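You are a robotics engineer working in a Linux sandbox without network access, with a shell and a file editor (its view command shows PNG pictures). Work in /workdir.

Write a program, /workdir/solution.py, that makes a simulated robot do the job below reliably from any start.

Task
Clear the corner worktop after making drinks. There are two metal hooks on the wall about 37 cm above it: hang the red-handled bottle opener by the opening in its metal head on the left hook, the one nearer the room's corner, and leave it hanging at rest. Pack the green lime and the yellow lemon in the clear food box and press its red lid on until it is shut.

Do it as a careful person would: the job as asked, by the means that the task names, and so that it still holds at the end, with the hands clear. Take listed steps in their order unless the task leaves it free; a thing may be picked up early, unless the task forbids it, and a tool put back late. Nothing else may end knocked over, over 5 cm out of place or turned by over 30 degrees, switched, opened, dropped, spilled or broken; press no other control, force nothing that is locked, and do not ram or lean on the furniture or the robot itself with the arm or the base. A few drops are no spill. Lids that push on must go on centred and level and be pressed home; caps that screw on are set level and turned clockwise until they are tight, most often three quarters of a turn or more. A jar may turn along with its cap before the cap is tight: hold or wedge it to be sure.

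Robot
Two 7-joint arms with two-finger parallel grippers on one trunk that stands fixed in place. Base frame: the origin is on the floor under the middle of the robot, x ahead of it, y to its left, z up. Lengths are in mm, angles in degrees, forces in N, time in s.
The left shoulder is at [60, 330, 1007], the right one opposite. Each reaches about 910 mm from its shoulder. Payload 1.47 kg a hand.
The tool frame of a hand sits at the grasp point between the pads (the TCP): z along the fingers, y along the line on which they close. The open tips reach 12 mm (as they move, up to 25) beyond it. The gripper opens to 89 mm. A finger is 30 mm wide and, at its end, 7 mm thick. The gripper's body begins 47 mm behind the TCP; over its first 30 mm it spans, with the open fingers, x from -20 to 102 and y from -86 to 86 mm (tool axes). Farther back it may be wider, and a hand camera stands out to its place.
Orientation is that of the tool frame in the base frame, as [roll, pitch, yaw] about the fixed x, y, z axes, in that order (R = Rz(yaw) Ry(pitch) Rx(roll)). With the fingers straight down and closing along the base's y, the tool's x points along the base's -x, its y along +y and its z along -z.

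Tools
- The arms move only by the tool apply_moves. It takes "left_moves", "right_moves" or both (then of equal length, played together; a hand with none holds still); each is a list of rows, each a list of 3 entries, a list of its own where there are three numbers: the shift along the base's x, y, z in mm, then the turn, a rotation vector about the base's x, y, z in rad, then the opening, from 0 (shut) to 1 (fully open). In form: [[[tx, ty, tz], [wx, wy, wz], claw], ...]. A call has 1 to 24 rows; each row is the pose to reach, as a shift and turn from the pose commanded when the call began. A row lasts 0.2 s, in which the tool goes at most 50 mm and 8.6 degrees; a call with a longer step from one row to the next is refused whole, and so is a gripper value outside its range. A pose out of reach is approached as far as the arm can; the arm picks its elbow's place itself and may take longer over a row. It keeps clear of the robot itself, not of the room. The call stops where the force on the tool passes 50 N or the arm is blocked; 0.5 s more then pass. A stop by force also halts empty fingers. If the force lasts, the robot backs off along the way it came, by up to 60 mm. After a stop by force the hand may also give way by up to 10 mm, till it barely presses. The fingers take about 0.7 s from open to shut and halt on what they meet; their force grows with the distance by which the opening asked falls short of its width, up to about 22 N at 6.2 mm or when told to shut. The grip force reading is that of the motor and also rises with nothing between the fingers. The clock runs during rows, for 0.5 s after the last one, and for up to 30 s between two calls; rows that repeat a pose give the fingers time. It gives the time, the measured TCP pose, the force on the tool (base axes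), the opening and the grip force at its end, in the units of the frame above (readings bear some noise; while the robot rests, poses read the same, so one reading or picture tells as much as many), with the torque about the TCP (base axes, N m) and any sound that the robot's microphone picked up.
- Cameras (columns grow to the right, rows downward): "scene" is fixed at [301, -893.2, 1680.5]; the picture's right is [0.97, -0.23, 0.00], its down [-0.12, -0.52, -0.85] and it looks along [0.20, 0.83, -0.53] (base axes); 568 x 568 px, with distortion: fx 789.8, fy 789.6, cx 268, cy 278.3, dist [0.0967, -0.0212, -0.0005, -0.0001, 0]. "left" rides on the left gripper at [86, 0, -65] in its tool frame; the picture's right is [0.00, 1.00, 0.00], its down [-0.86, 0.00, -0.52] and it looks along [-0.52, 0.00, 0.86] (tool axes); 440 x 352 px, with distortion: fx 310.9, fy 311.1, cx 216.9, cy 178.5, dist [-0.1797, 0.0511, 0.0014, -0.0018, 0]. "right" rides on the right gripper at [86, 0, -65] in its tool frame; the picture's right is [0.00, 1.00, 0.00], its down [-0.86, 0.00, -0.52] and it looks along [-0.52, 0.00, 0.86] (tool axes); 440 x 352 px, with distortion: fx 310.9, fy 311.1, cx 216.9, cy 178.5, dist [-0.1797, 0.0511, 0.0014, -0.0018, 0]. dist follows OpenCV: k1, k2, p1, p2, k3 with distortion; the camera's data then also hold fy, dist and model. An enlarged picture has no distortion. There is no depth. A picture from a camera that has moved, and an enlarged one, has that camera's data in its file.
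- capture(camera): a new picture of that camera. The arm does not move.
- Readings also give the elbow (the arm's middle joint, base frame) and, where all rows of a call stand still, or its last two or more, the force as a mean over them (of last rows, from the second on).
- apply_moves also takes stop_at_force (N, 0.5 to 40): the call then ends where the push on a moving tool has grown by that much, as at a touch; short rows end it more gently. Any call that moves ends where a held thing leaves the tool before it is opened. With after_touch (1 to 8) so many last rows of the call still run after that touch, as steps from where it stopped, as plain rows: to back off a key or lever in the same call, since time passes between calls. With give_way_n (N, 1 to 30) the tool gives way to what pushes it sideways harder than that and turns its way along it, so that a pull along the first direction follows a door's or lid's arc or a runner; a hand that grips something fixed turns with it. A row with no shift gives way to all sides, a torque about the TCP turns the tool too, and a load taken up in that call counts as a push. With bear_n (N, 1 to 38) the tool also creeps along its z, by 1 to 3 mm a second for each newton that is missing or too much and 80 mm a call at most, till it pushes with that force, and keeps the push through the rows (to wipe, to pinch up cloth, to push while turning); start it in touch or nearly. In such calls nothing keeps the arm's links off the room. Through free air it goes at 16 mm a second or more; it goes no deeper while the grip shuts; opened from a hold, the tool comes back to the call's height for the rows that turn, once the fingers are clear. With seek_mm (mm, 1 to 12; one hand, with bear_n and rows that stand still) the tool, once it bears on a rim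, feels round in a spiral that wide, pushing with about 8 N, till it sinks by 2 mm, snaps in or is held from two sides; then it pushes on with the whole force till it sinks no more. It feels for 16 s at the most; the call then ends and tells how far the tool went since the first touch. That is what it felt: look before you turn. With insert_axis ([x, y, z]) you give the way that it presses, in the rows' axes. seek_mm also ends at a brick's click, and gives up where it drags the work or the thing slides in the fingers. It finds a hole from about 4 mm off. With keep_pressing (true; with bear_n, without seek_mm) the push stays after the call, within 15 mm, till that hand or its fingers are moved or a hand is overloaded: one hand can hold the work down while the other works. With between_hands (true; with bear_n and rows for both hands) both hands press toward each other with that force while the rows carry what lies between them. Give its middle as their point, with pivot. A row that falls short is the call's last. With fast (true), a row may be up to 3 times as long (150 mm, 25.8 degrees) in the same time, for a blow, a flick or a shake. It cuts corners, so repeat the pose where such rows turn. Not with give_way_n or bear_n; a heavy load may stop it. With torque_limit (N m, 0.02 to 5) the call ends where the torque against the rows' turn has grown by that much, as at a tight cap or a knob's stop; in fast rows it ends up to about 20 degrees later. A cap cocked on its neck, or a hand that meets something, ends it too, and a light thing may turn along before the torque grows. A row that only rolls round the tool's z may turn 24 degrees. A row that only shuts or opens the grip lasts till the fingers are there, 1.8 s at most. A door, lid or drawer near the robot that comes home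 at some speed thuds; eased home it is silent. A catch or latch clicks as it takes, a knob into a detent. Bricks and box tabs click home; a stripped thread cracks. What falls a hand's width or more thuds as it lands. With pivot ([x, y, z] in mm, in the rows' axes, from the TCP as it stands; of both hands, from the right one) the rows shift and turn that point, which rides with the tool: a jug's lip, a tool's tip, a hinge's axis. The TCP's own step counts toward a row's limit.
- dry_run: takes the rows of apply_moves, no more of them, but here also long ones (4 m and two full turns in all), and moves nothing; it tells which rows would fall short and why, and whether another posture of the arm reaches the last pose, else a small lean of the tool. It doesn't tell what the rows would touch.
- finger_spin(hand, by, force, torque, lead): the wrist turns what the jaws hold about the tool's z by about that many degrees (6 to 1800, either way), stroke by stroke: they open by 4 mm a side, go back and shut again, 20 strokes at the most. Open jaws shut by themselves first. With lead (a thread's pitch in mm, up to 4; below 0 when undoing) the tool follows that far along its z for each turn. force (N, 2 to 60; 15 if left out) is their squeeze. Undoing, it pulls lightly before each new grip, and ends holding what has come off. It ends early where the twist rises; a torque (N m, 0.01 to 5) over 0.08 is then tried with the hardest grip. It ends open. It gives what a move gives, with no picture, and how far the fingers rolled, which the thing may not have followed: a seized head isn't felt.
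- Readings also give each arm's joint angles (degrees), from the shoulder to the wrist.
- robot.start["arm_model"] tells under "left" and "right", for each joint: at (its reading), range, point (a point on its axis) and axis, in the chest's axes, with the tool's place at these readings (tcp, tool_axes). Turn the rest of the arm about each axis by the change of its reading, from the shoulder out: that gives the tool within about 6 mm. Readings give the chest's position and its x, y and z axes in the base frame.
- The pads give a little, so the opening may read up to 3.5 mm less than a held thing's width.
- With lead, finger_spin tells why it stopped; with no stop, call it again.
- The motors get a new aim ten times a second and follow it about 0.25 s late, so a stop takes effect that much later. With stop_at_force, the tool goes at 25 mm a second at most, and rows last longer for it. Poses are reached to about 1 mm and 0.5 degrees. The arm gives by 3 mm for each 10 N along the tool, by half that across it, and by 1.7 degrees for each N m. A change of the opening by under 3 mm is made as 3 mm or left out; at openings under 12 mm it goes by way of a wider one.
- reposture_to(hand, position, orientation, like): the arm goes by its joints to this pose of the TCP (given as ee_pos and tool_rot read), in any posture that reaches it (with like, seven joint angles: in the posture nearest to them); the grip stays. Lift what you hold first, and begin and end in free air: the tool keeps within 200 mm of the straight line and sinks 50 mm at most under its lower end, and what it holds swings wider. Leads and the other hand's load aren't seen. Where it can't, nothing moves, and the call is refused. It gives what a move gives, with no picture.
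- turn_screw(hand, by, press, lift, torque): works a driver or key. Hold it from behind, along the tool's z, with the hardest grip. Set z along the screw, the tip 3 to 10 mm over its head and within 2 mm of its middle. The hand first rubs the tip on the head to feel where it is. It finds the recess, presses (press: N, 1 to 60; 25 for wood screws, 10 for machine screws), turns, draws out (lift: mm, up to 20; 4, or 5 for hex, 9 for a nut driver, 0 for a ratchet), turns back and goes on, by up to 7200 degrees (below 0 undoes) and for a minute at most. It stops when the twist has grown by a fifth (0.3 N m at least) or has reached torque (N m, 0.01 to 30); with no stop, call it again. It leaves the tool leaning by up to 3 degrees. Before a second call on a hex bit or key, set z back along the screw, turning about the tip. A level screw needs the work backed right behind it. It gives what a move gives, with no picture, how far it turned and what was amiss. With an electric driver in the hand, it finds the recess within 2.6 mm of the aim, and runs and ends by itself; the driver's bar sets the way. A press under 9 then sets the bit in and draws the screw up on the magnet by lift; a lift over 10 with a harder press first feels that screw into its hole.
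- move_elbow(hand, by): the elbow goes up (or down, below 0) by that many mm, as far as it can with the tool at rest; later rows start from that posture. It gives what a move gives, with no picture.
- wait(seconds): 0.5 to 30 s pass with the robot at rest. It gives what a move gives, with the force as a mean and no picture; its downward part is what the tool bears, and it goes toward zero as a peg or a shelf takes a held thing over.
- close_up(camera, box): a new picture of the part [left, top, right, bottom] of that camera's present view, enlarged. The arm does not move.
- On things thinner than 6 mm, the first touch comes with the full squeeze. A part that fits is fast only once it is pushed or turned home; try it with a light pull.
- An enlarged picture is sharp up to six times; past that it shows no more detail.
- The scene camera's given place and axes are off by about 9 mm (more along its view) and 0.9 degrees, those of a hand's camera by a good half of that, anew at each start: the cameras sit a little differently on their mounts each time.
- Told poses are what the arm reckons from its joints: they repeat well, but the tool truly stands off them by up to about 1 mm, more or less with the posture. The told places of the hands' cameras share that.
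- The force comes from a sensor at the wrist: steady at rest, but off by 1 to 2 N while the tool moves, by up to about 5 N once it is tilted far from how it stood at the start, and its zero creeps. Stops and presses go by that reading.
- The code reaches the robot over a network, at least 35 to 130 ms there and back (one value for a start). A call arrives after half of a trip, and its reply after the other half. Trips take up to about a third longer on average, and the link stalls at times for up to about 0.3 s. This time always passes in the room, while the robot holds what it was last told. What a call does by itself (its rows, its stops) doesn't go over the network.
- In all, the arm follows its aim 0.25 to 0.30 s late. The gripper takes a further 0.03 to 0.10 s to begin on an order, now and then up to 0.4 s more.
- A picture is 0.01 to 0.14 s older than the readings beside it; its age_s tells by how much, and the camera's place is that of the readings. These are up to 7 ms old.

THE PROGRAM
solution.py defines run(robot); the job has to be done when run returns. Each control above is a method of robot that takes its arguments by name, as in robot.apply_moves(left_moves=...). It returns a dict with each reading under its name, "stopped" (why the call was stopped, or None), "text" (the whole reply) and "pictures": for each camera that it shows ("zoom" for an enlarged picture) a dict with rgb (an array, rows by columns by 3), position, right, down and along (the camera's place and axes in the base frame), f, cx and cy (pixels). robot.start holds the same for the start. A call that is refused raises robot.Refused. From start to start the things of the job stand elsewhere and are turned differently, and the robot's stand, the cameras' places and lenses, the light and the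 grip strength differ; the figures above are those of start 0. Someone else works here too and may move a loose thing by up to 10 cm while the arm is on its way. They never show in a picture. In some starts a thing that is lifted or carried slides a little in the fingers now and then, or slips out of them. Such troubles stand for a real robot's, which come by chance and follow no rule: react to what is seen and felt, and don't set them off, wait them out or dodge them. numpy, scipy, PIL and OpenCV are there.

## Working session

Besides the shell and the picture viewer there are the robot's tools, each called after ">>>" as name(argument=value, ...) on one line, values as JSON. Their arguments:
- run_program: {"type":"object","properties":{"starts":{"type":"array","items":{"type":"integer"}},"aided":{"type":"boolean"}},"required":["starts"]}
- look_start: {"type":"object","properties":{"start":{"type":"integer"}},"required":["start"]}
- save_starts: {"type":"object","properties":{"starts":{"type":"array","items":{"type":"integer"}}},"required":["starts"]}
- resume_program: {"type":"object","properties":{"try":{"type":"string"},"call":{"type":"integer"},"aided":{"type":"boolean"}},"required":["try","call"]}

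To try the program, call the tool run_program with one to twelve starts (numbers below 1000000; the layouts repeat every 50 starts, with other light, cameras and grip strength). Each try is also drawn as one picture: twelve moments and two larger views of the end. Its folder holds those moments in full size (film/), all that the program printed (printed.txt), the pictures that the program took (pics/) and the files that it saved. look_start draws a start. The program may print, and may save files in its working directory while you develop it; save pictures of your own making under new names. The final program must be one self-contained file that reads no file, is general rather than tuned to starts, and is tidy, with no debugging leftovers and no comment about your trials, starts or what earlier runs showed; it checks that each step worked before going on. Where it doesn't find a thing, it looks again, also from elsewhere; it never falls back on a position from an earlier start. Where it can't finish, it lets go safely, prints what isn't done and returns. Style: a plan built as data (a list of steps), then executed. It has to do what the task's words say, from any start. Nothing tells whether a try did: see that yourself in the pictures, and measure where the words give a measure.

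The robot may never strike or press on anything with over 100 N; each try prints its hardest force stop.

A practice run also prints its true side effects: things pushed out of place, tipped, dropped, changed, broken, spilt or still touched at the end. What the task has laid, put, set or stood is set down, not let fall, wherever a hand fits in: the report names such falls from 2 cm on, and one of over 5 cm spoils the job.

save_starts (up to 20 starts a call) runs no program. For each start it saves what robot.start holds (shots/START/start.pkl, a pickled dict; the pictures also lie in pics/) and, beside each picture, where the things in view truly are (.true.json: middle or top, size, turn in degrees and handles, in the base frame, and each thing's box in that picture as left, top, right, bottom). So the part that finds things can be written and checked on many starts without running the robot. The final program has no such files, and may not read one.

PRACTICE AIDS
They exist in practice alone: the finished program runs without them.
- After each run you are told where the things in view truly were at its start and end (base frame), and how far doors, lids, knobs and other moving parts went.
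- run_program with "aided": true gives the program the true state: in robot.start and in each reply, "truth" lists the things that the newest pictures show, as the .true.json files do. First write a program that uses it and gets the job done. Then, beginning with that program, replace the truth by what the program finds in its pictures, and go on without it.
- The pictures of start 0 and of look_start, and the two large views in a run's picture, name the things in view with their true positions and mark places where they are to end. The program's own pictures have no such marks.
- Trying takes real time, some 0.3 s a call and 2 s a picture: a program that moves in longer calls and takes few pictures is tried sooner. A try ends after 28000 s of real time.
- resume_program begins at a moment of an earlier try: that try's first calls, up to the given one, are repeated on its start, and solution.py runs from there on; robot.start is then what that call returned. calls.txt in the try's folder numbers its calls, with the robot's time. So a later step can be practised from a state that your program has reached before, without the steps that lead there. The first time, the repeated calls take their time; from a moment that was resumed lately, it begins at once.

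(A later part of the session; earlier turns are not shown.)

>>> run_program(starts=[5,7,13,39], aided=true)

```text
start 5: the program ran to its end; ended at 844 s after 487 calls; force stops 0; side effects: none; picture: runs/033_start5/film.png
truly, at the start (base frame, mm): bottle opener middle [858.0, 261.0, 812.0], turned -89.0 degrees; left corner hook top [903.0, 108.0, 1172.0], turned -90.0 degrees; lime middle [496.0, 211.0, 823.0], turned -2.0 degrees; food box middle [715.0, 3.0, 830.0], turned 78.0 degrees; lemon middle [844.0, -234.0, 828.0], turned -180.0 degrees; light switch middle [505.0, 390.0, 1236.0], turned to 6.0 degrees (shut -6.0, open 6.0)
truly, at the end (base frame, mm): bottle opener middle [507.0, 33.0, 812.0], turned 44.0 degrees; left corner hook top [903.0, 108.0, 1172.0], turned -90.0 degrees; lime middle [661.0, 23.0, 827.0], turned -18.0 degrees; food box middle [650.0, -8.0, 830.0], turned 79.0 degrees; lemon middle [644.0, -37.0, 833.0], turned -143.0 degrees; lid middle [650.0, -8.0, 859.0], turned -102.0 degrees; light switch middle [505.0, 390.0, 1236.0], turned to 6.0 degrees (shut -6.0, open 6.0)
truly, parts that move: light switch turns from -6 (shut) to 6 (open) degrees: 6 at the start, 6 to 6 on the way, 6 at the end; left pan cupboard door turns from 0 (shut) to 88 (open) degrees: 0 at the start, 0 to 0 on the way, 0 at the end
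nction redness at 0x7f440407a700>)), Part(cloud=array([[ 82. , -24.1, -18.1],
       [ 82. , -24.2, -18.1],
       [ 82.1, -24.4, -18.1],
       [ 82.1, -24.5, -18.1],
       [ 82.2, -24.5, -18.1],
       [ 82.4, -24.6, -18.1],
       [ 82.5, -24.6, -18.1],
       [ 82. ,  24.1, -18.1],
       [ 82. ,  24.2, -18.1],
       [ 82.1,  24.4, -18.1],
       [ 82.1,  24.5, -18.1],
       [ 82.2,  24.5, -18.1],
       [ 82.4,  24.6, -18.1],
       [ 82.5,  24.6, -18.1],
       [ 84.4, -24.1, -18.1],
       [ 84.4, -24.2, -18.1],
       [ 84.3, -24.4, -18.1],
       [ 84.3, -24.5, -18.1],
       [ 84.2, -24.5, -18.1],
       [ 84. , -24.6, -18.1],
       [ 83.9, -24.6, -18.1],
       [ 84.4,  24.1, -18.1],
       [ 84.4,  24.2, -18.1],
       [ 84.3,  24.4, -18.1],
       [ 84.3,  24.5, -18.1],
       [ 84.2,  24.5, -18.1],
       [ 84. ,  24.6, -18.1],
       [ 83.9,  24.6, -18.1],
       [ 82. , -24.1,   2.5],
       [ 82. , -24.2,   2.5],
       [ 82.1, -24.4,   2.5],
       [ 82.1, -24.5,   2.5],
       [ 82.2, -24.5,   2.5],
       [ 82.4, -24.6,   2.5],
       [ 82.5, -24.6,   2.5],
       [ 82. ,  24.1,   2.5],
       [ 82. ,  24.2,   2.5],
       [ 82.1,  24.4,   2.5],
       [ 82.1,  24.5,   2.5],
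       [ 82.2,  24.5,   2.5],
       [ 82.4,  24.6,   2.5],
       [ 82.5,  24.6,   2.5],
       [ 84.4, -24.1,   2.5],
       [ 84.4, -24.2,   2.5],
       [ 84.3, -24.4,   2.5],
       [ 84.3, -24.5,   2.5],
       [ 84.2, -24.5,   2.5],
       [ 84. , -24.6,   2.5],
       [ 83.9, -24.6,   2.5],
       [ 84.4,  24.1,   2.5],
       [ 84.4,  24.2,   2.5],
       [ 84.3,  24.4,   2.5],
       [ 84.3,  24.5,   2.5],
       [ 84.2,  24.5,   2.5],
       [ 84. ,  24.6,   2.5],
       [ 83.9,  24.6,   2.5]]), look=Look(mix=array([ 1. , -0.5, -0.5]), tint=<function redness at 0x7f440407a700>))], half=(85, 49, 13.5), roughness=0.9, rim_height=0, width=12, two_ended=True, tilt=0.058, balls=array([[-68., -39.,   0.,  10.],
       [-34., -39.,   0.,  10.],
       [  0., -39.,   0.,  10.],
       [ 34., -39.,   0.,  10.],
       [ 68., -39.,   0.,  10.],
       [-68.,  39.,   0.,  10.],
       [-34.,  39.,   0.,  10.],
       [  0.,  39.,   0.,  10.],
       [ 34.,  39.,   0.,  10.],
       [ 68.,  39.,   0.,  10.],
       [-76., -20.,   0.,  10.],
       [-76.,  20.,   0.,  10.],
       [ 76., -20.,  -8.,  10.],
       [ 76.,  20.,  -8.,  10.]]), solid=functools.partial(<function box_distance at 0x7f4404893a60>, low=(-84, -48.5, -9), high=(84, 48.5, 9)))

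END real 909s

start 7: the program ran to its end; ended at 459 s after 298 calls; force stops 0; side effects: none; picture: runs/033_start7/film.png
truly, at the start (base frame, mm): bottle opener middle [848.0, 226.0, 812.0], turned -63.0 degrees; left corner hook top [903.0, 158.0, 1172.0], turned -90.0 degrees; lime middle [657.0, 216.0, 823.0], turned 96.0 degrees; food box middle [485.0, 17.0, 830.0], turned 4.0 degrees; lemon middle [765.0, -81.0, 828.0], turned 178.0 degrees; light switch middle [505.0, 440.0, 1236.0], turned to 6.0 degrees (shut -6.0, open 6.0)
truly, at the end (base frame, mm): bottle opener middle [901.0, 158.0, 1108.0], turned -176.0 degrees; left corner hook top [903.0, 158.0, 1172.0], turned -90.0 degrees; lime middle [519.0, 21.0, 827.0], turned 95.0 degrees; food box middle [486.0, 21.0, 830.0], turned 4.0 degrees; lemon middle [455.0, 17.0, 833.0], turned 135.0 degrees; light switch middle [505.0, 440.0, 1236.0], turned to 6.0 degrees (shut -6.0, open 6.0)
truly, parts that move: light switch turns from -6 (shut) to 6 (open) degrees: 6 at the start, 6 to 6 on the way, 6 at the end; left pan cupboard door turns from 0 (shut) to 88 (open) degrees: 0 at the start, 0 to 0 on the way, 0 at the end
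END real 479s

start 13: the program ran to its end; ended at 477 s after 303 calls; force stops 0; side effects: none; picture: runs/033_start13/film.png
truly, at the start (base frame, mm): bottle opener middle [691.0, 384.0, 812.0], turned 83.0 degrees; left corner hook top [753.0, 258.0, 1172.0], turned -90.0 degrees; lime middle [385.0, 468.0, 823.0], turned -93.0 degrees; food box middle [526.0, 240.0, 830.0], turned 29.0 degrees; lemon middle [698.0, 112.0, 828.0], turned 2.0 degrees; lid middle [409.0, -30.0, 813.0], turned 0.0 degrees
truly, at the end (base frame, mm): bottle opener middle [751.0, 257.0, 1108.0], turned -170.0 degrees; left corner hook top [753.0, 258.0, 1172.0], turned -90.0 degrees; lime middle [498.0, 220.0, 827.0], turned -71.0 degrees; food box middle [526.0, 243.0, 830.0], turned 29.0 degrees; light switch middle [355.0, 540.0, 1236.0], turned to 6.0 degrees (shut -6.0, open 6.0)
truly, parts that move: right pan cupboard door turns from 0 (shut) to 100 (open) degrees: 0 at the start, 0 to 0 on the way, 0 at the end; light switch turns from -6 (shut) to 6 (open) degrees: 6 at the start, 6 to 6 on the way, 6 at the end
Setback: the fingers did not catch the lid.
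Setback: the fingers did not catch the lid.
END real 478s

start 39: the program ran to its end; ended at 36 s after 20 calls; force stops 0; side effects: none; picture: runs/033_start39/film.png
truly, at the start (base frame, mm): bottle opener middle [818.0, -122.0, 812.0], turned 115.0 degrees; left corner hook top [856.0, -491.0, 1172.0], turned -135.0 degrees; lime middle [873.0, -235.0, 823.0], turned 138.0 degrees; food box middle [602.0, -144.0, 830.0], turned -23.0 degrees; lemon middle [642.0, -397.0, 828.0], turned -132.0 degrees; light switch middle [774.0, -11.0, 1236.0], turned to 6.0 degrees (shut -6.0, open 6.0)
truly, at the end (base frame, mm): bottle opener middle [818.0, -122.0, 812.0], turned 115.0 degrees; left corner hook top [856.0, -491.0, 1172.0], turned -135.0 degrees; lime middle [873.0, -235.0, 823.0], turned 138.0 degrees; food box middle [602.0, -144.0, 830.0], turned -23.0 degrees; lemon middle [642.0, -397.0, 828.0], turned -132.0 degrees; light switch middle [774.0, -11.0, 1236.0], turned to 6.0 degrees (shut -6.0, open 6.0)
truly, parts that move: light switch turns from -6 (shut) to 6 (open) degrees: 6 at the start, 6 to 6 on the way, 6 at the end
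Setback: the left arm finds no free way.
Setback: the left arm finds no free way.
Setback: the left arm finds no free way.
Setback: the left arm finds no free way.
Setback: the left arm finds no free way.
Setback: the left arm finds no free way.
Not done: ready the left arm.
Not done: look the worktop over.
Not done: find the left hook.
Not done: hang the bottle opener.
Not done: pack the lime.
Not done: pack the lemon.
Not done: put the lid on.
Not done: press the lid shut.
Not done: put the food box back.
END real 36s
```

```bash
cd /workdir; cat > tmp/d <<'EOF'
#!/bin/bash
# d RUN [from-pattern]: compact dev log
f=/workdir/runs/$1/dev.txt
awk -v p="${2:-STEP hang}" '$0~p{on=1} on' $f | grep -v "^ *\[\|bear 20\|bear 30" | cut -c1-${W:-150}
EOF
chmod +x tmp/d; tmp/d 033_start5 | grep -v "lime\|lemon\|food box seen" | head -90
```

```text
 117.7 STEP hang the bottle opener (real 104s, call 88)
 117.7 grasp bottle opener None 0.6s
 117.7 grasp bottle opener ('left', [0.34, -0.02, -0.94], 'k0', 'o44') 0.5s
 133.8 #7 bottle opener seen 0.94/1.00 [857.6 261.3 811.5] moved 11 err [-0.4 0.3 -0.5] -2°
 139.0 #8 bottle opener seen 0.90/1.00 [857.3 261.9 811.5] moved 1 err [-0.7 0.9 -0.5] -2°
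 145.6 near 3 left ball 11 [21. 73. -48. 41. 51. 59. -102.]
 147.2 near 3 left ball 11 [21. 73. -48. 41. 51. 59. -102.]
 149.6 near -16 left ball 11 [17. 70. -48. 33. 48. 67. -98.]
 149.6 ! apply_moves stopped in row 9 (left hand): the arm was blocked (forearm on something outside); the commanded pose is now the measured one None
 150.7 near -16 left ball 11 [17. 70. -48. 31. 47. 68. -98.]
 150.7 ! apply_moves stopped in row 2 (left hand): the arm was blocked (forearm on something outside); the commanded pose is now the measured one None
Setback: the left hand was stopped: stopped in row 2 (left hand): the arm was blocked (forearm on something outside); the commanded pose is now the me
 150.7 SET DOWN bottle opener
 159.7 travel left True shunned 0 9s [60. 26. -22. 92. -6. 76. 41.]
 168.2 feel left 12.4 [0.6 0.1 12.4] [493.4 21.5 831.7] [0.1 -0.1 1. ]
 169.6 let go bottle opener True w 21.7->37.4 [508.2 28.8 811.9] in box [0.1 -0.2 0.8]
 173.5 grasp bottle opener ('left', [0.5, -0.0, -0.87], 'k0', 'o44') 12.1s
 190.4 #9 lid seen 1.00/0.36 [559.7 -178.7 814. ] moved 6 err [0.7 1.3 1. ] -0°
 190.4 #9 bottle opener seen 0.76/1.00 [508.3 30.1 811.4] moved 1 err [-0.7 0.1 -0.6] -0°
 195.6 #10 bottle opener seen 0.69/1.00 [505.9 29.7 811.7] moved 2 err [-3.1 -0.3 -0.3] -1°
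 206.6 #11 in hand 0.79 [12.9 0. 27.8] [164.9 -3.6 42.1] w 22.4 err [-4.3 -0.4 0.4] -1°
 214.1 travel left True shunned 0 8s [40. 18. -16. 65. -21. 67. 27.]
 215.2 #12 in hand 0.64 [11.9 0.3 28.4] [163.7 -5.3 55.7] w 22.4 err [-4.5 -0.5 -0.9] 1°
 236.2 feel left 1.7 [-0.2 0.2 1.7] [875.6 100.4 1080.4] [0.9 -0.2 1.3]
 249.5 #13 in hand 0.60 [12.2 0.3 29.1] [163.9 -5.7 57.7] w 22.4 err [-3.6 -0.6 -2.2] 2°
Setback: the left arm finds no free way.
 249.5 SET DOWN bottle opener
 265.9 feel left 16.2 [0.6 0.2 16.2] [488.6 8.8 830.8] [0. -0.1 0.5]
 267.3 let go bottle opener True w 22.4->38.8 [507.5 29. 815.7] in box [0.1 -0.1 1.1]
 271.0 grasp bottle opener ('left', [0.35, 0.35, -0.87], 'k0', 'o44') 9.0s
 283.9 #14 bottle opener seen 0.90/1.00 [510.3 31.5 811.4] moved 4 err [-1.7 -0.5 0.4] 1°
 289.1 #15 bottle opener seen 0.88/1.00 [509.1 30.5 811.4] moved 2 err [-2.9 -1.5 0.4] 1°
 300.1 #16 in hand 0.86 [15.4 0.4 29.4] [-167.9 -1.6 -52.3] w 22.0 err [-0.5 0.4 0.1] 1°
 304.2 travel left True shunned 0 4s [37. 14. -10. 74. -28. 58. 51.]
 305.3 #17 in hand 0.67 [14.5 0.7 30.3] [-163.3 2.8 -64.8] w 22.0 err [-0.3 0.5 -0.5] 4°
Setback: the left arm finds no free way.
 305.3 SET DOWN bottle opener
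 320.5 feel left 21.6 [0.3 -0.1 21.6] [505.2 -1.9 833.2] [0.2 -0.1 0.2]
 321.9 let go bottle opener True w 22.0->37.4 [508.4 29.3 821.1] in box [0.1 -0.2 0.5]
 325.8 grasp bottle opener ('left', [-0.0, 0.5, -0.87], 'k0', 'o44') 8.5s
 338.2 #18 bottle opener seen 0.89/1.00 [508.4 30.9 811.3] moved 2 err [-1.6 -1.1 0.3] 1°
 343.2 #19 bottle opener seen 0.87/1.00 [508.6 29.5 811.1] moved 1 err [-1.4 -2.5 0.1] 1°
 353.9 #20 in hand 0.91 [15.2 0.3 29.6] [-166.9 -2.5 -52.2] w 22.0 err [-1.5 0.1 0.2] 1°
 359.5 travel left True shunned 0 6s [48. 14. -24. 75. -23. 55. 49.]
 360.6 #21 in hand 0.66 [14.3 0.7 30.2] [-161.8 1.7 -64.8] w 22.0 err [-0.3 -0.1 -0.8] 3°
Setback: the left arm finds no free way.
 360.6 SET DOWN bottle opener
 375.7 feel left 21.8 [0.1 0.2 21.8] [483.8 9.6 833.1] [0.3 -0.2 0. ]
 377.1 let go bottle opener True w 22.0->37.4 [508.2 29.1 821.2] in box [0.3 -0.2 0.3]
 380.9 grasp bottle opener ('left', [0.35, 0.35, -0.87], 'k0', 'o44') 8.7s
 393.6 #22 bottle opener seen 0.90/1.00 [510.4 28.8 811.4] moved 2 err [-1.6 -0.2 0.4] 1°
 398.8 #23 bottle opener seen 0.87/1.00 [509.1 27.4 811.5] moved 2 err [-2.9 -1.6 0.5] 1°
 409.6 #24 in hand 0.86 [15.2 0.4 29.2] [-167.9 -1.4 -52.5] w 22.0 err [-0.8 0.1 0.1] 2°
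 413.8 travel left True shunned 0 4s [37. 14. -10. 74. -28. 58. 51.]
 414.9 #25 in hand 0.66 [14.2 0.7 30.3] [-162.4 2.2 -64.5] w 22.0 err [0. 0.6 -1.2] 4°
Setback: the left arm finds no free way.
 414.9 SET DOWN bottle opener
 430.2 feel left 21.3 [0.4 -0.1 21.3] [504.9 -1.9 833. ] [0.5 -0.1 0.8]
 431.9 let go bottle opener True w 22.0->37.4 [508.4 29.1 820.8] in box [0.5 -0.3 0.9]
 435.7 grasp bottle opener ('left', [0.0, 0.5, -0.87], 'k0', 'o44') 9.1s
 449.6 #26 bottle opener seen 0.91/1.00 [505.7 30.6 811.3] moved 3 err [-1.3 -0.4 -0.7] -0°
 454.7 #27 bottle opener seen 0.85/1.00 [506.1 28.8 811.1] moved 2 err [-0.9 -2.2 -0.9] -1°
 466.4 #28 in hand 0.86 [15. -0.4 29.7] [168.8 -1.7 52. ] w 22.0 err [-0.1 -0.4 0.4] -1°
 474.3 #29 in hand 0.64 [14. -0.1 30.8] [163. -8.6 65.2] w 22.0 err [0.3 -0.1 -1.8] 3°
Setback: the left arm finds no free way.
 474.3 SET DOWN bottle opener
 489.3 feel left 21.1 [0.2 0.1 21.1] [485.3 7.5 833.3] [0.8 -0.1 0.1]
 490.8 let go bottle opener True w 22.0->37.4 [508. 29.1 820.6] in box [0.6 0. 0.5]
Not done: hang the bottle opener.
 494.4 DRAG food box [-87. 23. 0.]
 506.2 DRAG food box [-87.4 21.6 0. ]
 522.4 feel left 11.7 [-1. 0.4 11.6] [716.4 2. 833.2] [0.6 0.2 1. ]
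 527.0 bear 5 [631.5 23.4 832.8] [2.9 -0.5 5.8]
 540.3 #32 bottle opener seen 0.92/1.00 [507.1 32.5 811.6] moved 4 err [-1.9 1.5 -0.4] -0°
 540.3 DRAG food box [-75.6 -48.8 0. ]
 557.2 feel left 6.1 [0.7 0.2 6.1] [630.3 24.2 828.4] [0.3 -0.1 1.2]
 562.0 bear 5 [555.4 -23.9 828.1] [2. 0.9 3.7]
 570.8 #34 bottle opener seen 0.82/1.00 [504.6 33. 811.4] moved 4 err [-2.4 0. -0.6] 0°
 606.7 #37 in hand 0.73 [-1.3 -0.3 17.3] [-179.7 -4. 7.9] w 44.4 err [1.6 -0. -2. ] 2°
 621.4 travel left True shunned 0 15s [57. 15. -24. 103. 7. 64. 19.]
 622.6 #38 in hand 0.71 [-1.3 -0.2 17.5] [-179.7 -3.9 9.4] w 44.4 err [1.4 -0.3 -2.2] 2°
 625.6 #39 in hand 0.78 [-1.4 -0.1 17.5] [-179.6 -3.2 10.8] w 44.4 err [0.9 -0.6 -2.4] 3°
 692.8 #43 in hand 0.83 [-3.2 -0. 16.9] [-0.7 151. -0.7] w 54.2 err [-4.6 0.3 -4.2] -1°
 700.5 #44 in hand 0.88 [-3.8 -0.1 17.5] [-0.7 150.8 -0.7] w 54.2 err [-5.5 -2.4 -2. ] -1°
 703.3 #45 in hand 0.96 [-3.9 -0.2 17.7] [-0.5 149.9 -0.6] w 54.2 err [-6.1 -2.9 -2. ] -1°
 727.6 STEP put the lid on (real 778s, call 423)
 727.6 grasp lid ('right', [0.06, 0.0, -1.0], 'k0', 'o34') 0.4s
 737.9 #47 lid seen 0.88/0.95 [559.4 -180.1 814.6] moved 3 err [0.4 -0.1 1.6] -0°
 743.1 #48 lid seen 0.97/0.90 [559.6 -180.2 814. ] moved 1 err [0.6 -0.2 1. ] -0°
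 750.2 feel left 5.4 [-0.4 -0.2 5.4] [569.7 -222.9 843.5] [-0.6 -0.1 0.5]
```

```bash
cd /workdir; tmp/d 033_start13 "STEP put the lid"; tmp/d 033_start7 | head -24
```

```text
 284.6 STEP put the lid on (real 290s, call 186)
 284.6 grasp lid ('left', [0.06, -0.0, -1.0], 'k0', 'o34') 0.2s
 294.7 #26 lid seen 0.97/0.81 [407.5 -31.7 815. ] moved 4 err [-1.5 -1.7 2. ] -0°
 299.6 #27 lid seen 0.94/0.90 [407.5 -31.7 814.1] moved 1 err [-1.5 -1.7 1.1] -0°
 306.5 feel left 5.6 [-0.2 -0.1 5.6] [393.9 -74.3 842.5] [-0.4 0. -0.2]
Setback: the fingers did not catch the lid.
 338.1 #31 inspect lid 0.58 (array([405.7, -14.4, 814.9]), 'tilt 3', 'err [-2.3 -1.4 1.9] 0°')
 338.1 grasp lid ('left', [0.06, 0.0, -1.0], 'k0', 'o34') 0.2s
 348.4 #32 lid seen 0.98/0.82 [405.7 -14.9 814.8] moved 0 err [-2.3 -1.9 1.8] -0°
 353.2 #33 lid seen 0.95/0.91 [406.1 -14.8 813.9] moved 1 err [-1.9 -1.8 0.9] -0°
 360.1 feel left 6.0 [-0.4 0.3 6. ] [393.8 -57.4 842.7] [-0.1 -0.5 -0.4]
Setback: the fingers did not catch the lid.
 391.2 #37 inspect lid 0.56 (array([401.1, 4.3, 814.6]), 'tilt 3', 'err [-1.9 -1.7 1.6] -0°')
 391.2 grasp lid ('left', [0.06, 0.01, -1.0], 'k0', 'o34') 0.2s
 401.5 #38 lid seen 0.99/0.86 [401.4 4.3 814.6] moved 0 err [-1.6 -1.7 1.6] -0°
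 406.6 #39 lid seen 0.95/0.90 [401.7 4.3 814.1] moved 1 err [-1.3 -1.7 1.1] -0°
 413.4 feel left 5.6 [0.1 0.3 5.6] [394.3 -39.3 842.4] [-0.2 -0.5 -0.3]
 418.6 #40 in hand 0.97 [-11. 42.4 28.8] [0. -179.4 -1.4] w 12.0 err [-1.4 -1.8 1.4] -0°
 425.8 #41 in hand 0.96 [-11. 42.5 28.8] [0. -179.4 -2.5] w 12.0 err [-0.7 -1.8 1. ] -0°
 425.8 #41 food box seen 1.00/0.72 [524.6 237.7 830. ] moved 1 err [-1.4 -1.3 -0. ] 0°
 425.8 #41 lime seen 0.78/1.00 [496.7 214. 826.9] moved 0 err [-0.3 -2. -0.1] 1°
 425.8 #41 lemon seen 0.76/1.00 [542.5 247.1 831.8] moved 0 err [-0.5 0.1 -2.2] -2°
 437.3 feel left 8.8 [0. 0.1 8.8] [534.7 196.5 891.3] [-0.6 -1.4 0.5]
 438.4 #42 in hand 0.97 [-11.2 42.8 26.4] [0. 179.2 0.1] w 12.0 err [-1.4 -1.9 2. ] 0°
 440.0 let go lid True w 12.0->23.9 [523.6 240.1 867. ] in box [0.3 2.6 37. ] [-0.4 -0.9 -0.9]
 447.4 STEP press the lid shut (real 444s, call 286)
 452.1 #44 lid seen 1.00/0.67 [523.7 241.5 861.1] moved 1 err [-0.3 -1.5 0.1] 0°
 460.5 feel left 6.9 [0.3 -0.5 6.9] [523.8 241. 890.1] [-0.3 -0.8 -0.1]
 463.5 ! apply_moves None snap
 471.6 STEP put the food box back (real 472s, call 298)
 471.6 STEP withdraw the hands (real 472s, call 298)
END real 478s
  88.9 STEP hang the bottle opener (real 79s, call 60)
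  88.9 grasp bottle opener ('left', [0.34, -0.36, -0.87], 'k20', 'o56') 1.9s
 103.1 #7 lime seen 0.89/0.55 [659.6 217.3 823. ] moved 6 err [2.6 1.3 0. ] 10°
 103.1 #7 bottle opener seen 0.78/1.00 [846.7 228.8 811.5] moved 6 err [-1.3 2.8 -0.5] -1°
 104.6 grasp bottle opener None 0.6s
 104.6 grasp bottle opener ('left', [0.31, 0.15, -0.94], 'k0', 'o44') 0.5s
 114.3 #8 bottle opener seen 0.86/1.00 [846.6 228.2 811.4] moved 1 err [-1.4 2.2 -0.6] -2°
 119.2 #9 bottle opener seen 0.82/1.00 [845.9 228.4 811.3] moved 1 err [-2.1 2.4 -0.7] -2°
 129.8 #10 in hand 0.83 [17.6 -0.1 20.8] [146.5 -0.5 -0.9] w 22.1 err [-1.4 1. 0.6] -1°
 129.8 SET DOWN bottle opener
 141.8 travel left True shunned 0 12s [25. 33. -18. 81. 14. 100. 95.]
 150.1 feel left 12.9 [0. -0.1 12.9] [518.3 199.4 830. ] [0.1 0.2 0.3]
 151.8 let go bottle opener True w 22.1->38.0 [506.9 216.8 812.4] in box [0.3 -0.3 2.2]
 155.4 grasp bottle opener ('left', [0.0, 0.26, -0.97], 'k0', 'o44') 5.1s
 165.2 #11 bottle opener seen 0.92/1.00 [501.7 216.6 811.3] moved 5 err [-0.3 -1.4 -0.7] -1°
 170.2 #12 bottle opener seen 0.91/1.00 [501.7 215.9 811.1] moved 1 err [-0.3 -2.1 -0.9] -1°
 181.0 #13 in hand 0.89 [15.1 0. 21.6] [168.8 -1.8 22.8] w 22.1 err [-0.5 -1.6 -0.4] 0°
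 189.2 #14 in hand 0.57 [13.2 0.3 22.7] [167.7 -2.5 17.8] w 22.1 err [-2.7 1.6 -2.2] -0°
 211.1 feel left 2.6 [-0.7 -0.1 2.5] [870.6 162.5 1091. ] [0.2 0.7 0. ]
 212.7 let go bottle opener True w 22.1->46.5 [892.1 160.6 1106. ] in box [0.2 0.5 -0.7]
 223.5 STEP pack the lime (real 225s, call 146)
 223.5 grasp lime ('left', [0.0, 0.0, -1.0], 'k0', 'o68') 0.8s
 237.6 #18 lime seen 0.91/1.00 [656.2 218.6 823.1] moved 4 err [-0.8 2.6 0.1] -4°
 242.5 #19 lime seen 0.90/1.00 [656.4 219.3 822.9] moved 1 err [-0.6 3.3 -0.1] -1°
```

```bash
cd /workdir && wc -l src/* && cat src/00_head* src/10_arm* src/20_room*
```

```text
  128 src/00_head.py
  145 src/10_arm.py
   36 src/20_room.py
  155 src/30_plan.py
  161 src/40_drive.py
  191 src/50_vision.py
  134 src/55_shapes.py
  184 src/60_find.py
  153 src/65_cell.py
  246 src/70_handle.py
  420 src/80_steps.py
 1953 total
"""Hang the bottle opener on the left hook, pack the lime and the lemon, and shut the food box.

Lengths are in mm. Angles are in radians unless a name or a comment says degrees.
"""
from collections.abc import Callable
from dataclasses import dataclass, field
from functools import cache, partial
from itertools import product

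import cv2
import numpy as np
from scipy import ndimage
from scipy.spatial.transform import Rotation

X, Y, Z = np.eye(3)
SIDES = ("left", "right")


class Setback(Exception):
    """A step did not work out and has to be begun again."""


# ---------------------------------------------------------------- geometry

def unit(v):
    v = np.asarray(v, float)
    return v / np.linalg.norm(v, axis=-1, keepdims=True)


def ramp(value, low, high):
    return np.clip((value - low) / (high - low), 0, 1)


def turn(vector):
    return Rotation.from_rotvec(vector).as_matrix()


def turn_vector(matrix):
    return Rotation.from_matrix(matrix).as_rotvec()


def about(axis, angles):
    """Rotation matrices about the y (1) or z (2) axis, one for each angle."""
    i, j = (axis + 1) % 3, (axis + 2) % 3
    m = np.zeros(np.shape(angles) + (3, 3))
    m[..., axis, axis] = 1
    m[..., i, i] = m[..., j, j] = np.cos(angles)
    m[..., j, i] = np.sin(angles)
    m[..., i, j] = -m[..., j, i]
    return m


def heading(angle):
    return np.array([np.cos(angle), np.sin(angle), 0.0])


def wrap(angle, period=2 * np.pi):
    return (angle + period / 2) % period - period / 2


def axes(z, x):
    """A rotation matrix with this z axis and an x axis as near to x as can be."""
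    z = unit(z)
    x = unit(x - z * np.dot(x, z))
    return np.column_stack([x, np.cross(z, x), z])


@dataclass
class Pose:
    p: np.ndarray
    R: np.ndarray = field(default_factory=lambda: np.eye(3))

    def __matmul__(self, other):
        return Pose(self.p + self.R @ other.p, self.R @ other.R)

    def inverse(self):
        return Pose(-self.R.T @ self.p, self.R.T)

    def outer(self, points):
        return np.asarray(points, float) @ self.R.T + self.p

    def inner(self, points):
        return (np.asarray(points, float) - self.p) @ self.R

    def shifted(self, shift):
        return Pose(self.p + shift, self.R)

    def backed(self, distance):
        return self.shifted(-distance * self.R[:, 2])

    def toward(self, other, part):
        return Pose(self.p + part * (other.p - self.p), turn(part * turn_vector(other.R @ self.R.T)) @ self.R)

    def gap(self, other):
        """How far another pose is away, and by how much it is turned."""
        return np.linalg.norm(other.p - self.p), np.linalg.norm(turn_vector(other.R @ self.R.T))

    def steps(self, other, length, angle):
        """Poses along the straight way to another, at most that far apart."""
        count = int(np.max(np.divide(self.gap(other), (length, angle)))) + 1
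        return [self.toward(other, k / count) for k in range(1, count + 1)]

    @property
    def yaw(self):
        return np.arctan2(self.R[1, 0], self.R[0, 0])


def level(p, yaw):
    return Pose(np.asarray(p, float), about(2, yaw))


def chain(a, b, radius, count):
    """A row of balls (x, y, z, radius) from a to b."""
    return np.column_stack([np.linspace(a, b, count), np.full(count, float(radius))])


def moved(pose, balls):
    return np.column_stack([pose.outer(balls[:, :3]), balls[:, 3]])


def ball_distance(balls, points):
    return (np.linalg.norm(points[..., None, :] - balls[:, :3], axis=-1) - balls[:, 3]).min(axis=-1)


def box_distance(points, low, high):
    d = np.maximum(np.asarray(low) - points, points - np.asarray(high))
    return np.linalg.norm(np.maximum(d, 0), axis=-1) + np.minimum(d.max(axis=-1), 0)


# ---------------------------------------------------------------- the robot's body

# Balls that cover the links of the straight right arm, from its shoulder: (joint they ride on, balls).
LINK_BALLS = [
    (0, chain((0, 0, -200), (0, 0, 0), 54, 4)),
    (1, chain((0, 72, 0), (0, 72, 70), 55, 2)),
    (1, chain((0, 45, 115), (0, 0, 160), 50, 2)),
    (2, chain((10, 0, 215), (52, 0, 293), 52, 3)),
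    (3, chain((52, -80, 293), (-20, -80, 390), 55, 4)),
    (3, chain((-25, -35, 400), (-25, 0, 410), 46, 2)),
    (3, chain((-25, 0, 450), (-25, 0, 490), 46, 2)),
    (4, chain((-25, -35, 530), (-25, -68, 575), 42, 2)),
    (4, chain((-25, -66, 610), (-25, -62, 638), 46, 2)),
    (5, chain((-25, 0, 635), (-101, 0, 625), 46, 3)),
    (5, chain((-101, 0, 665), (-101, 0, 735), 43, 3)),
]
# The gripper's body, the box on its back and the camera on its stalk, in the tool frame.
PALM_BALLS = np.vstack([
    chain((0, -30, -110), (0, 30, -110), 36, 3),
    chain((0, -36, -70), (0, 36, -70), 25, 4),
    chain((-50, 0, -125), (-50, 0, -95), 26, 2),
    chain((50, 0, -125), (70, 0, -92), 12, 3),
    [(88, 0, -68, 24)],
])
FINGER_END = 7.0        # a finger's thickness at its tip,
FINGER_TAPER = 0.25     # and how it grows from there
FULL_OPENING = 88.8
FINGERS_DOWN = axes(-Z, X)
CAMERA_MOUNT = Pose(np.array([86.0, 0, -65]), axes([-0.518, 0, 0.855], Y))


def tip_reach(opening):
    """How far the finger tips stand beyond the tool's centre point at this opening."""
    return np.sqrt(53.9 ** 2 - (opening / 2 - 9.6) ** 2) - 29.26


def hand_balls(opening):
    """Balls along the edges of the fingers, on their knuckles and on the gripper's body."""
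    balls = [PALM_BALLS]
    for s in (-1, 1):
        y, z = opening / 2, tip_reach(opening)
        backs = [(x, s * (y + FINGER_END + FINGER_TAPER * b - 2.5), z - b, 2.5)
                 for x in (-13, 13) for b in (2.5, 9, 16, 23, 30, 37, 44)]
        pads = [(x, s * (y + 2.5), z - b, 2.5) for x, b in ((-13, 2.5), (0, 2.5), (13, 2.5), (-13, 20), (13, 20))]
        balls += [backs, pads, [(0, s * (y + 16), z - 62, 16)]]
    return np.vstack(balls)


class Kinematics:
    """One arm: joints about z and y by turns, with offsets at the elbow and the wrist."""

    def __init__(self, start, side):
        model = start["arm_model"][side]
        points, spins, tcp = np.array(model["point"]), unit(model["axis"]), np.array(model["tcp"])
        for i, angle in enumerate(np.radians(model["at"])):
            back = turn(-angle * spins[i])
            tcp = points[i] + back @ (tcp - points[i])
            points[i + 1:] = points[i] + (points[i + 1:] - points[i]) @ back.T
            spins[i + 1:] = spins[i + 1:] @ back.T
        self.signs = np.sign(spins.sum(axis=1))
        self.shoulder = points[0] + start["chest position"]
        self.points = (np.vstack([points, tcp]) - points[0]) * [1, 0, 1]
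        self.tool_axes = np.diag([-1.0, -1, 1])
        self.low, self.high = np.radians(model["range"]).T
        mirror = [1, 1 if side == "right" else -1, 1, 1]
        self.ball_link = np.concatenate([[link] * len(balls) for link, balls in LINK_BALLS])
        self.balls = np.vstack([balls for _, balls in LINK_BALLS]) * mirror

    def frames(self, q):
        """For postures (n, 7): each link's turn (n, 7, 3, 3) and each joint's place with the tool's (n, 8, 3)."""
        turns, places = np.empty((len(q), 7, 3, 3)), np.empty((len(q), 8, 3))
        places[:, 0], R = self.shoulder, np.eye(3)
        for i in range(7):
            R = turns[:, i] = R @ about(2 - i % 2, self.signs[i] * q[:, i])
            places[:, i + 1] = places[:, i] + R @ (self.points[i + 1] - self.points[i])
        return turns, places

    def pose(self, q):
        turns, places = self.frames(q[None])
        return Pose(places[0, 7], turns[0, 6] @ self.tool_axes)

    def body(self, q, tool_balls):
        """Centres (n, balls, 3) and radii of the links' balls followed by the tool's."""
        turns, places = self.frames(q)
        k = self.ball_link
        links = places[:, k] + np.einsum("nkij,kj->nki", turns[:, k], self.balls[:, :3] - self.points[k])
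        tool = places[:, 7:] + (tool_balls[:, :3] @ self.tool_axes) @ turns[:, 6].transpose(0, 2, 1)
        return np.concatenate([links, tool], axis=1), np.concatenate([self.balls[:, 3], tool_balls[:, 3]])

    def jacobian(self, q):
        """The Jacobian with lengths in units of 300 mm, and the tool's places and axes."""
        turns, places = self.frames(q)
        spins = np.stack([turns[:, i, :, 2 - i % 2] * self.signs[i] for i in range(7)], axis=1)
        sweep = np.cross(spins, places[:, 7:] - places[:, :7]) / 300
        return np.concatenate([sweep, spins], axis=2).transpose(0, 2, 1), places[:, 7], turns[:, 6] @ self.tool_axes

    def agility(self, q):
        """How far postures are from a singular one."""
        return np.linalg.svd(self.jacobian(q)[0], compute_uv=False)[:, -1]

    def swivel(self, q):
        """How far the elbow is turned from upright, about the line from the shoulder to the wrist."""
        places = self.frames(q)[1] - self.shoulder
        line = unit(places[:, 4])
        across = np.cross(line, Z)
        return np.arctan2((places[:, 3] * across).sum(axis=1), (places[:, 3] * np.cross(across, line)).sum(axis=1))

    def slack(self, q):
        return np.minimum(q - self.low, self.high - q).min(axis=-1)

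    def track(self, q, goal):
        """The nearest postures that reach the goal, and which of them do."""
        for _ in range(4):
            J, p, R = self.jacobian(q)
            error = np.hstack([(goal.p - p) / 300, turn_vector(goal.R @ R.transpose(0, 2, 1))])
            Jt = J.transpose(0, 2, 1)
            q = q + (Jt @ np.linalg.solve(J @ Jt + 1e-4 * np.eye(6), error[..., None]))[..., 0]
        return q, np.linalg.norm(error, axis=1) < 0.005

    def postures(self, goal):
        """Postures that reach the goal, found in closed form for a sweep of the last joint."""
        upper, fore = self.points[3], self.points[4] - self.points[3]
        t7 = np.radians(np.arange(-168, 169, 3.0))
        R6 = goal.R @ self.tool_axes @ about(2, -t7)
        wrist = goal.p - self.shoulder - R6 @ (self.points[7] - self.points[5])
        span = ((wrist ** 2).sum(axis=1) - upper @ upper - fore @ fore) / (2 * np.sqrt(upper @ upper * (fore @ fore)))
        t4 = np.arctan2(upper[0], upper[2]) - np.arctan2(fore[0], fore[2]) + np.arccos(np.clip(span, -1, 1))
        w4, w6 = about(1, -t4) @ upper + fore, np.einsum("nji,nj->ni", R6, wrist)
        lean = w4[:, 2] / np.hypot(w6[:, 0], w6[:, 2])
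        ok = (np.abs(span) < 1) & (np.abs(lean) < 1)
        t4, t7, R6, wrist, w4, w6, lean = (a[ok] for a in (t4, t7, R6, wrist, w4, w6, lean))
        found = []
        for elbow in (-1, 1):
            t6 = elbow * np.arccos(lean) - np.arctan2(w6[:, 0], w6[:, 2])
            R5 = R6 @ about(1, -t6)
            w5 = np.einsum("nji,nj->ni", R5, wrist)
            t5 = np.arctan2(0, w4[:, 0]) - np.arctan2(w5[:, 1], w5[:, 0])
            R3 = R5 @ about(2, -t5) @ about(1, -t4)
            for s in (-1, 1):
                t1, t3 = np.arctan2(s * R3[:, 1, 2], s * R3[:, 0, 2]), np.arctan2(s * R3[:, 2, 1], -s * R3[:, 2, 0])
                found.append(np.column_stack([t1, s * np.arccos(np.clip(R3[:, 2, 2], -1, 1)), t3, t4, t5, t6, t7]))
        q = wrap(np.vstack(found) * self.signs)
        return q[self.slack(q) > np.radians(6)]


# ---------------------------------------------------------------- the kitchen

# The room's frame has its origin on the worktop in the corner, x into the back wall, y into the side wall.
WORKTOP_HEIGHT = 800.0
WORKTOP_DEPTH = 538.0
UPSTAND_HEIGHT = 40.0
BACK_WALL = -5.0
FAR = 3000.0
FURNITURE = [
    ((-WORKTOP_DEPTH, -FAR, -FAR), (FAR, FAR, 0)),          # worktop
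    ((BACK_WALL, -FAR, -FAR), (FAR, FAR, FAR)),             # back wall
    ((-560, 0, -FAR), (FAR, FAR, FAR)),                     # side wall
    ((-16, -FAR, 0), (FAR, FAR, UPSTAND_HEIGHT)),           # upstands
    ((-WORKTOP_DEPTH, -16, 0), (FAR, FAR, UPSTAND_HEIGHT)),
    ((-645, -22, -FAR), (-545, FAR, FAR)),                  # door frame
    ((-FAR, 70, -FAR), (-600, FAR, FAR)),                   # sliding door
    ((-500, -20, 385), (-365, FAR, 490)),                   # light switch
    ((-14, -625, 70), (FAR, -440, 165)),                    # sockets
    ((-375, -FAR, 748), (FAR, FAR, FAR)),                   # wall cupboards
    ((-440, -FAR, 0), (FAR, -770, 70)),                     # hob
    ((-41, -700, 368), (FAR, -100, 420)),                   # the strip of wall with the hooks
]
CLUTTER_HEIGHT = 70.0
CLUTTER = ((-WORKTOP_DEPTH - 30, -FAR, 0), (FAR, FAR, CLUTTER_HEIGHT))  # where loose things may stand unseen
HOOD_SIDE = -672.0
HOOD_FACE = (np.array([-60.0, 0, 250]), unit([-0.86, 0, -0.51]))
ROBOT_STAND = [((-250, -480, 0), (215, 480, 745)), ((-260, -130, 0), (40, 130, 2000)), ((-160, -130, 1520), (0, 130, 2000))]


def furniture_distance(points):
    """Distance from points in the room's frame to the nearest fixed thing."""
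    hood = np.maximum.reduce([points[..., 1] - HOOD_SIDE, (points - HOOD_FACE[0]) @ HOOD_FACE[1],
                              HOOD_FACE[0][2] - points[..., 2], -375 - points[..., 0]])
    return np.minimum.reduce([hood] + [box_distance(points, *box) for box in FURNITURE])
```

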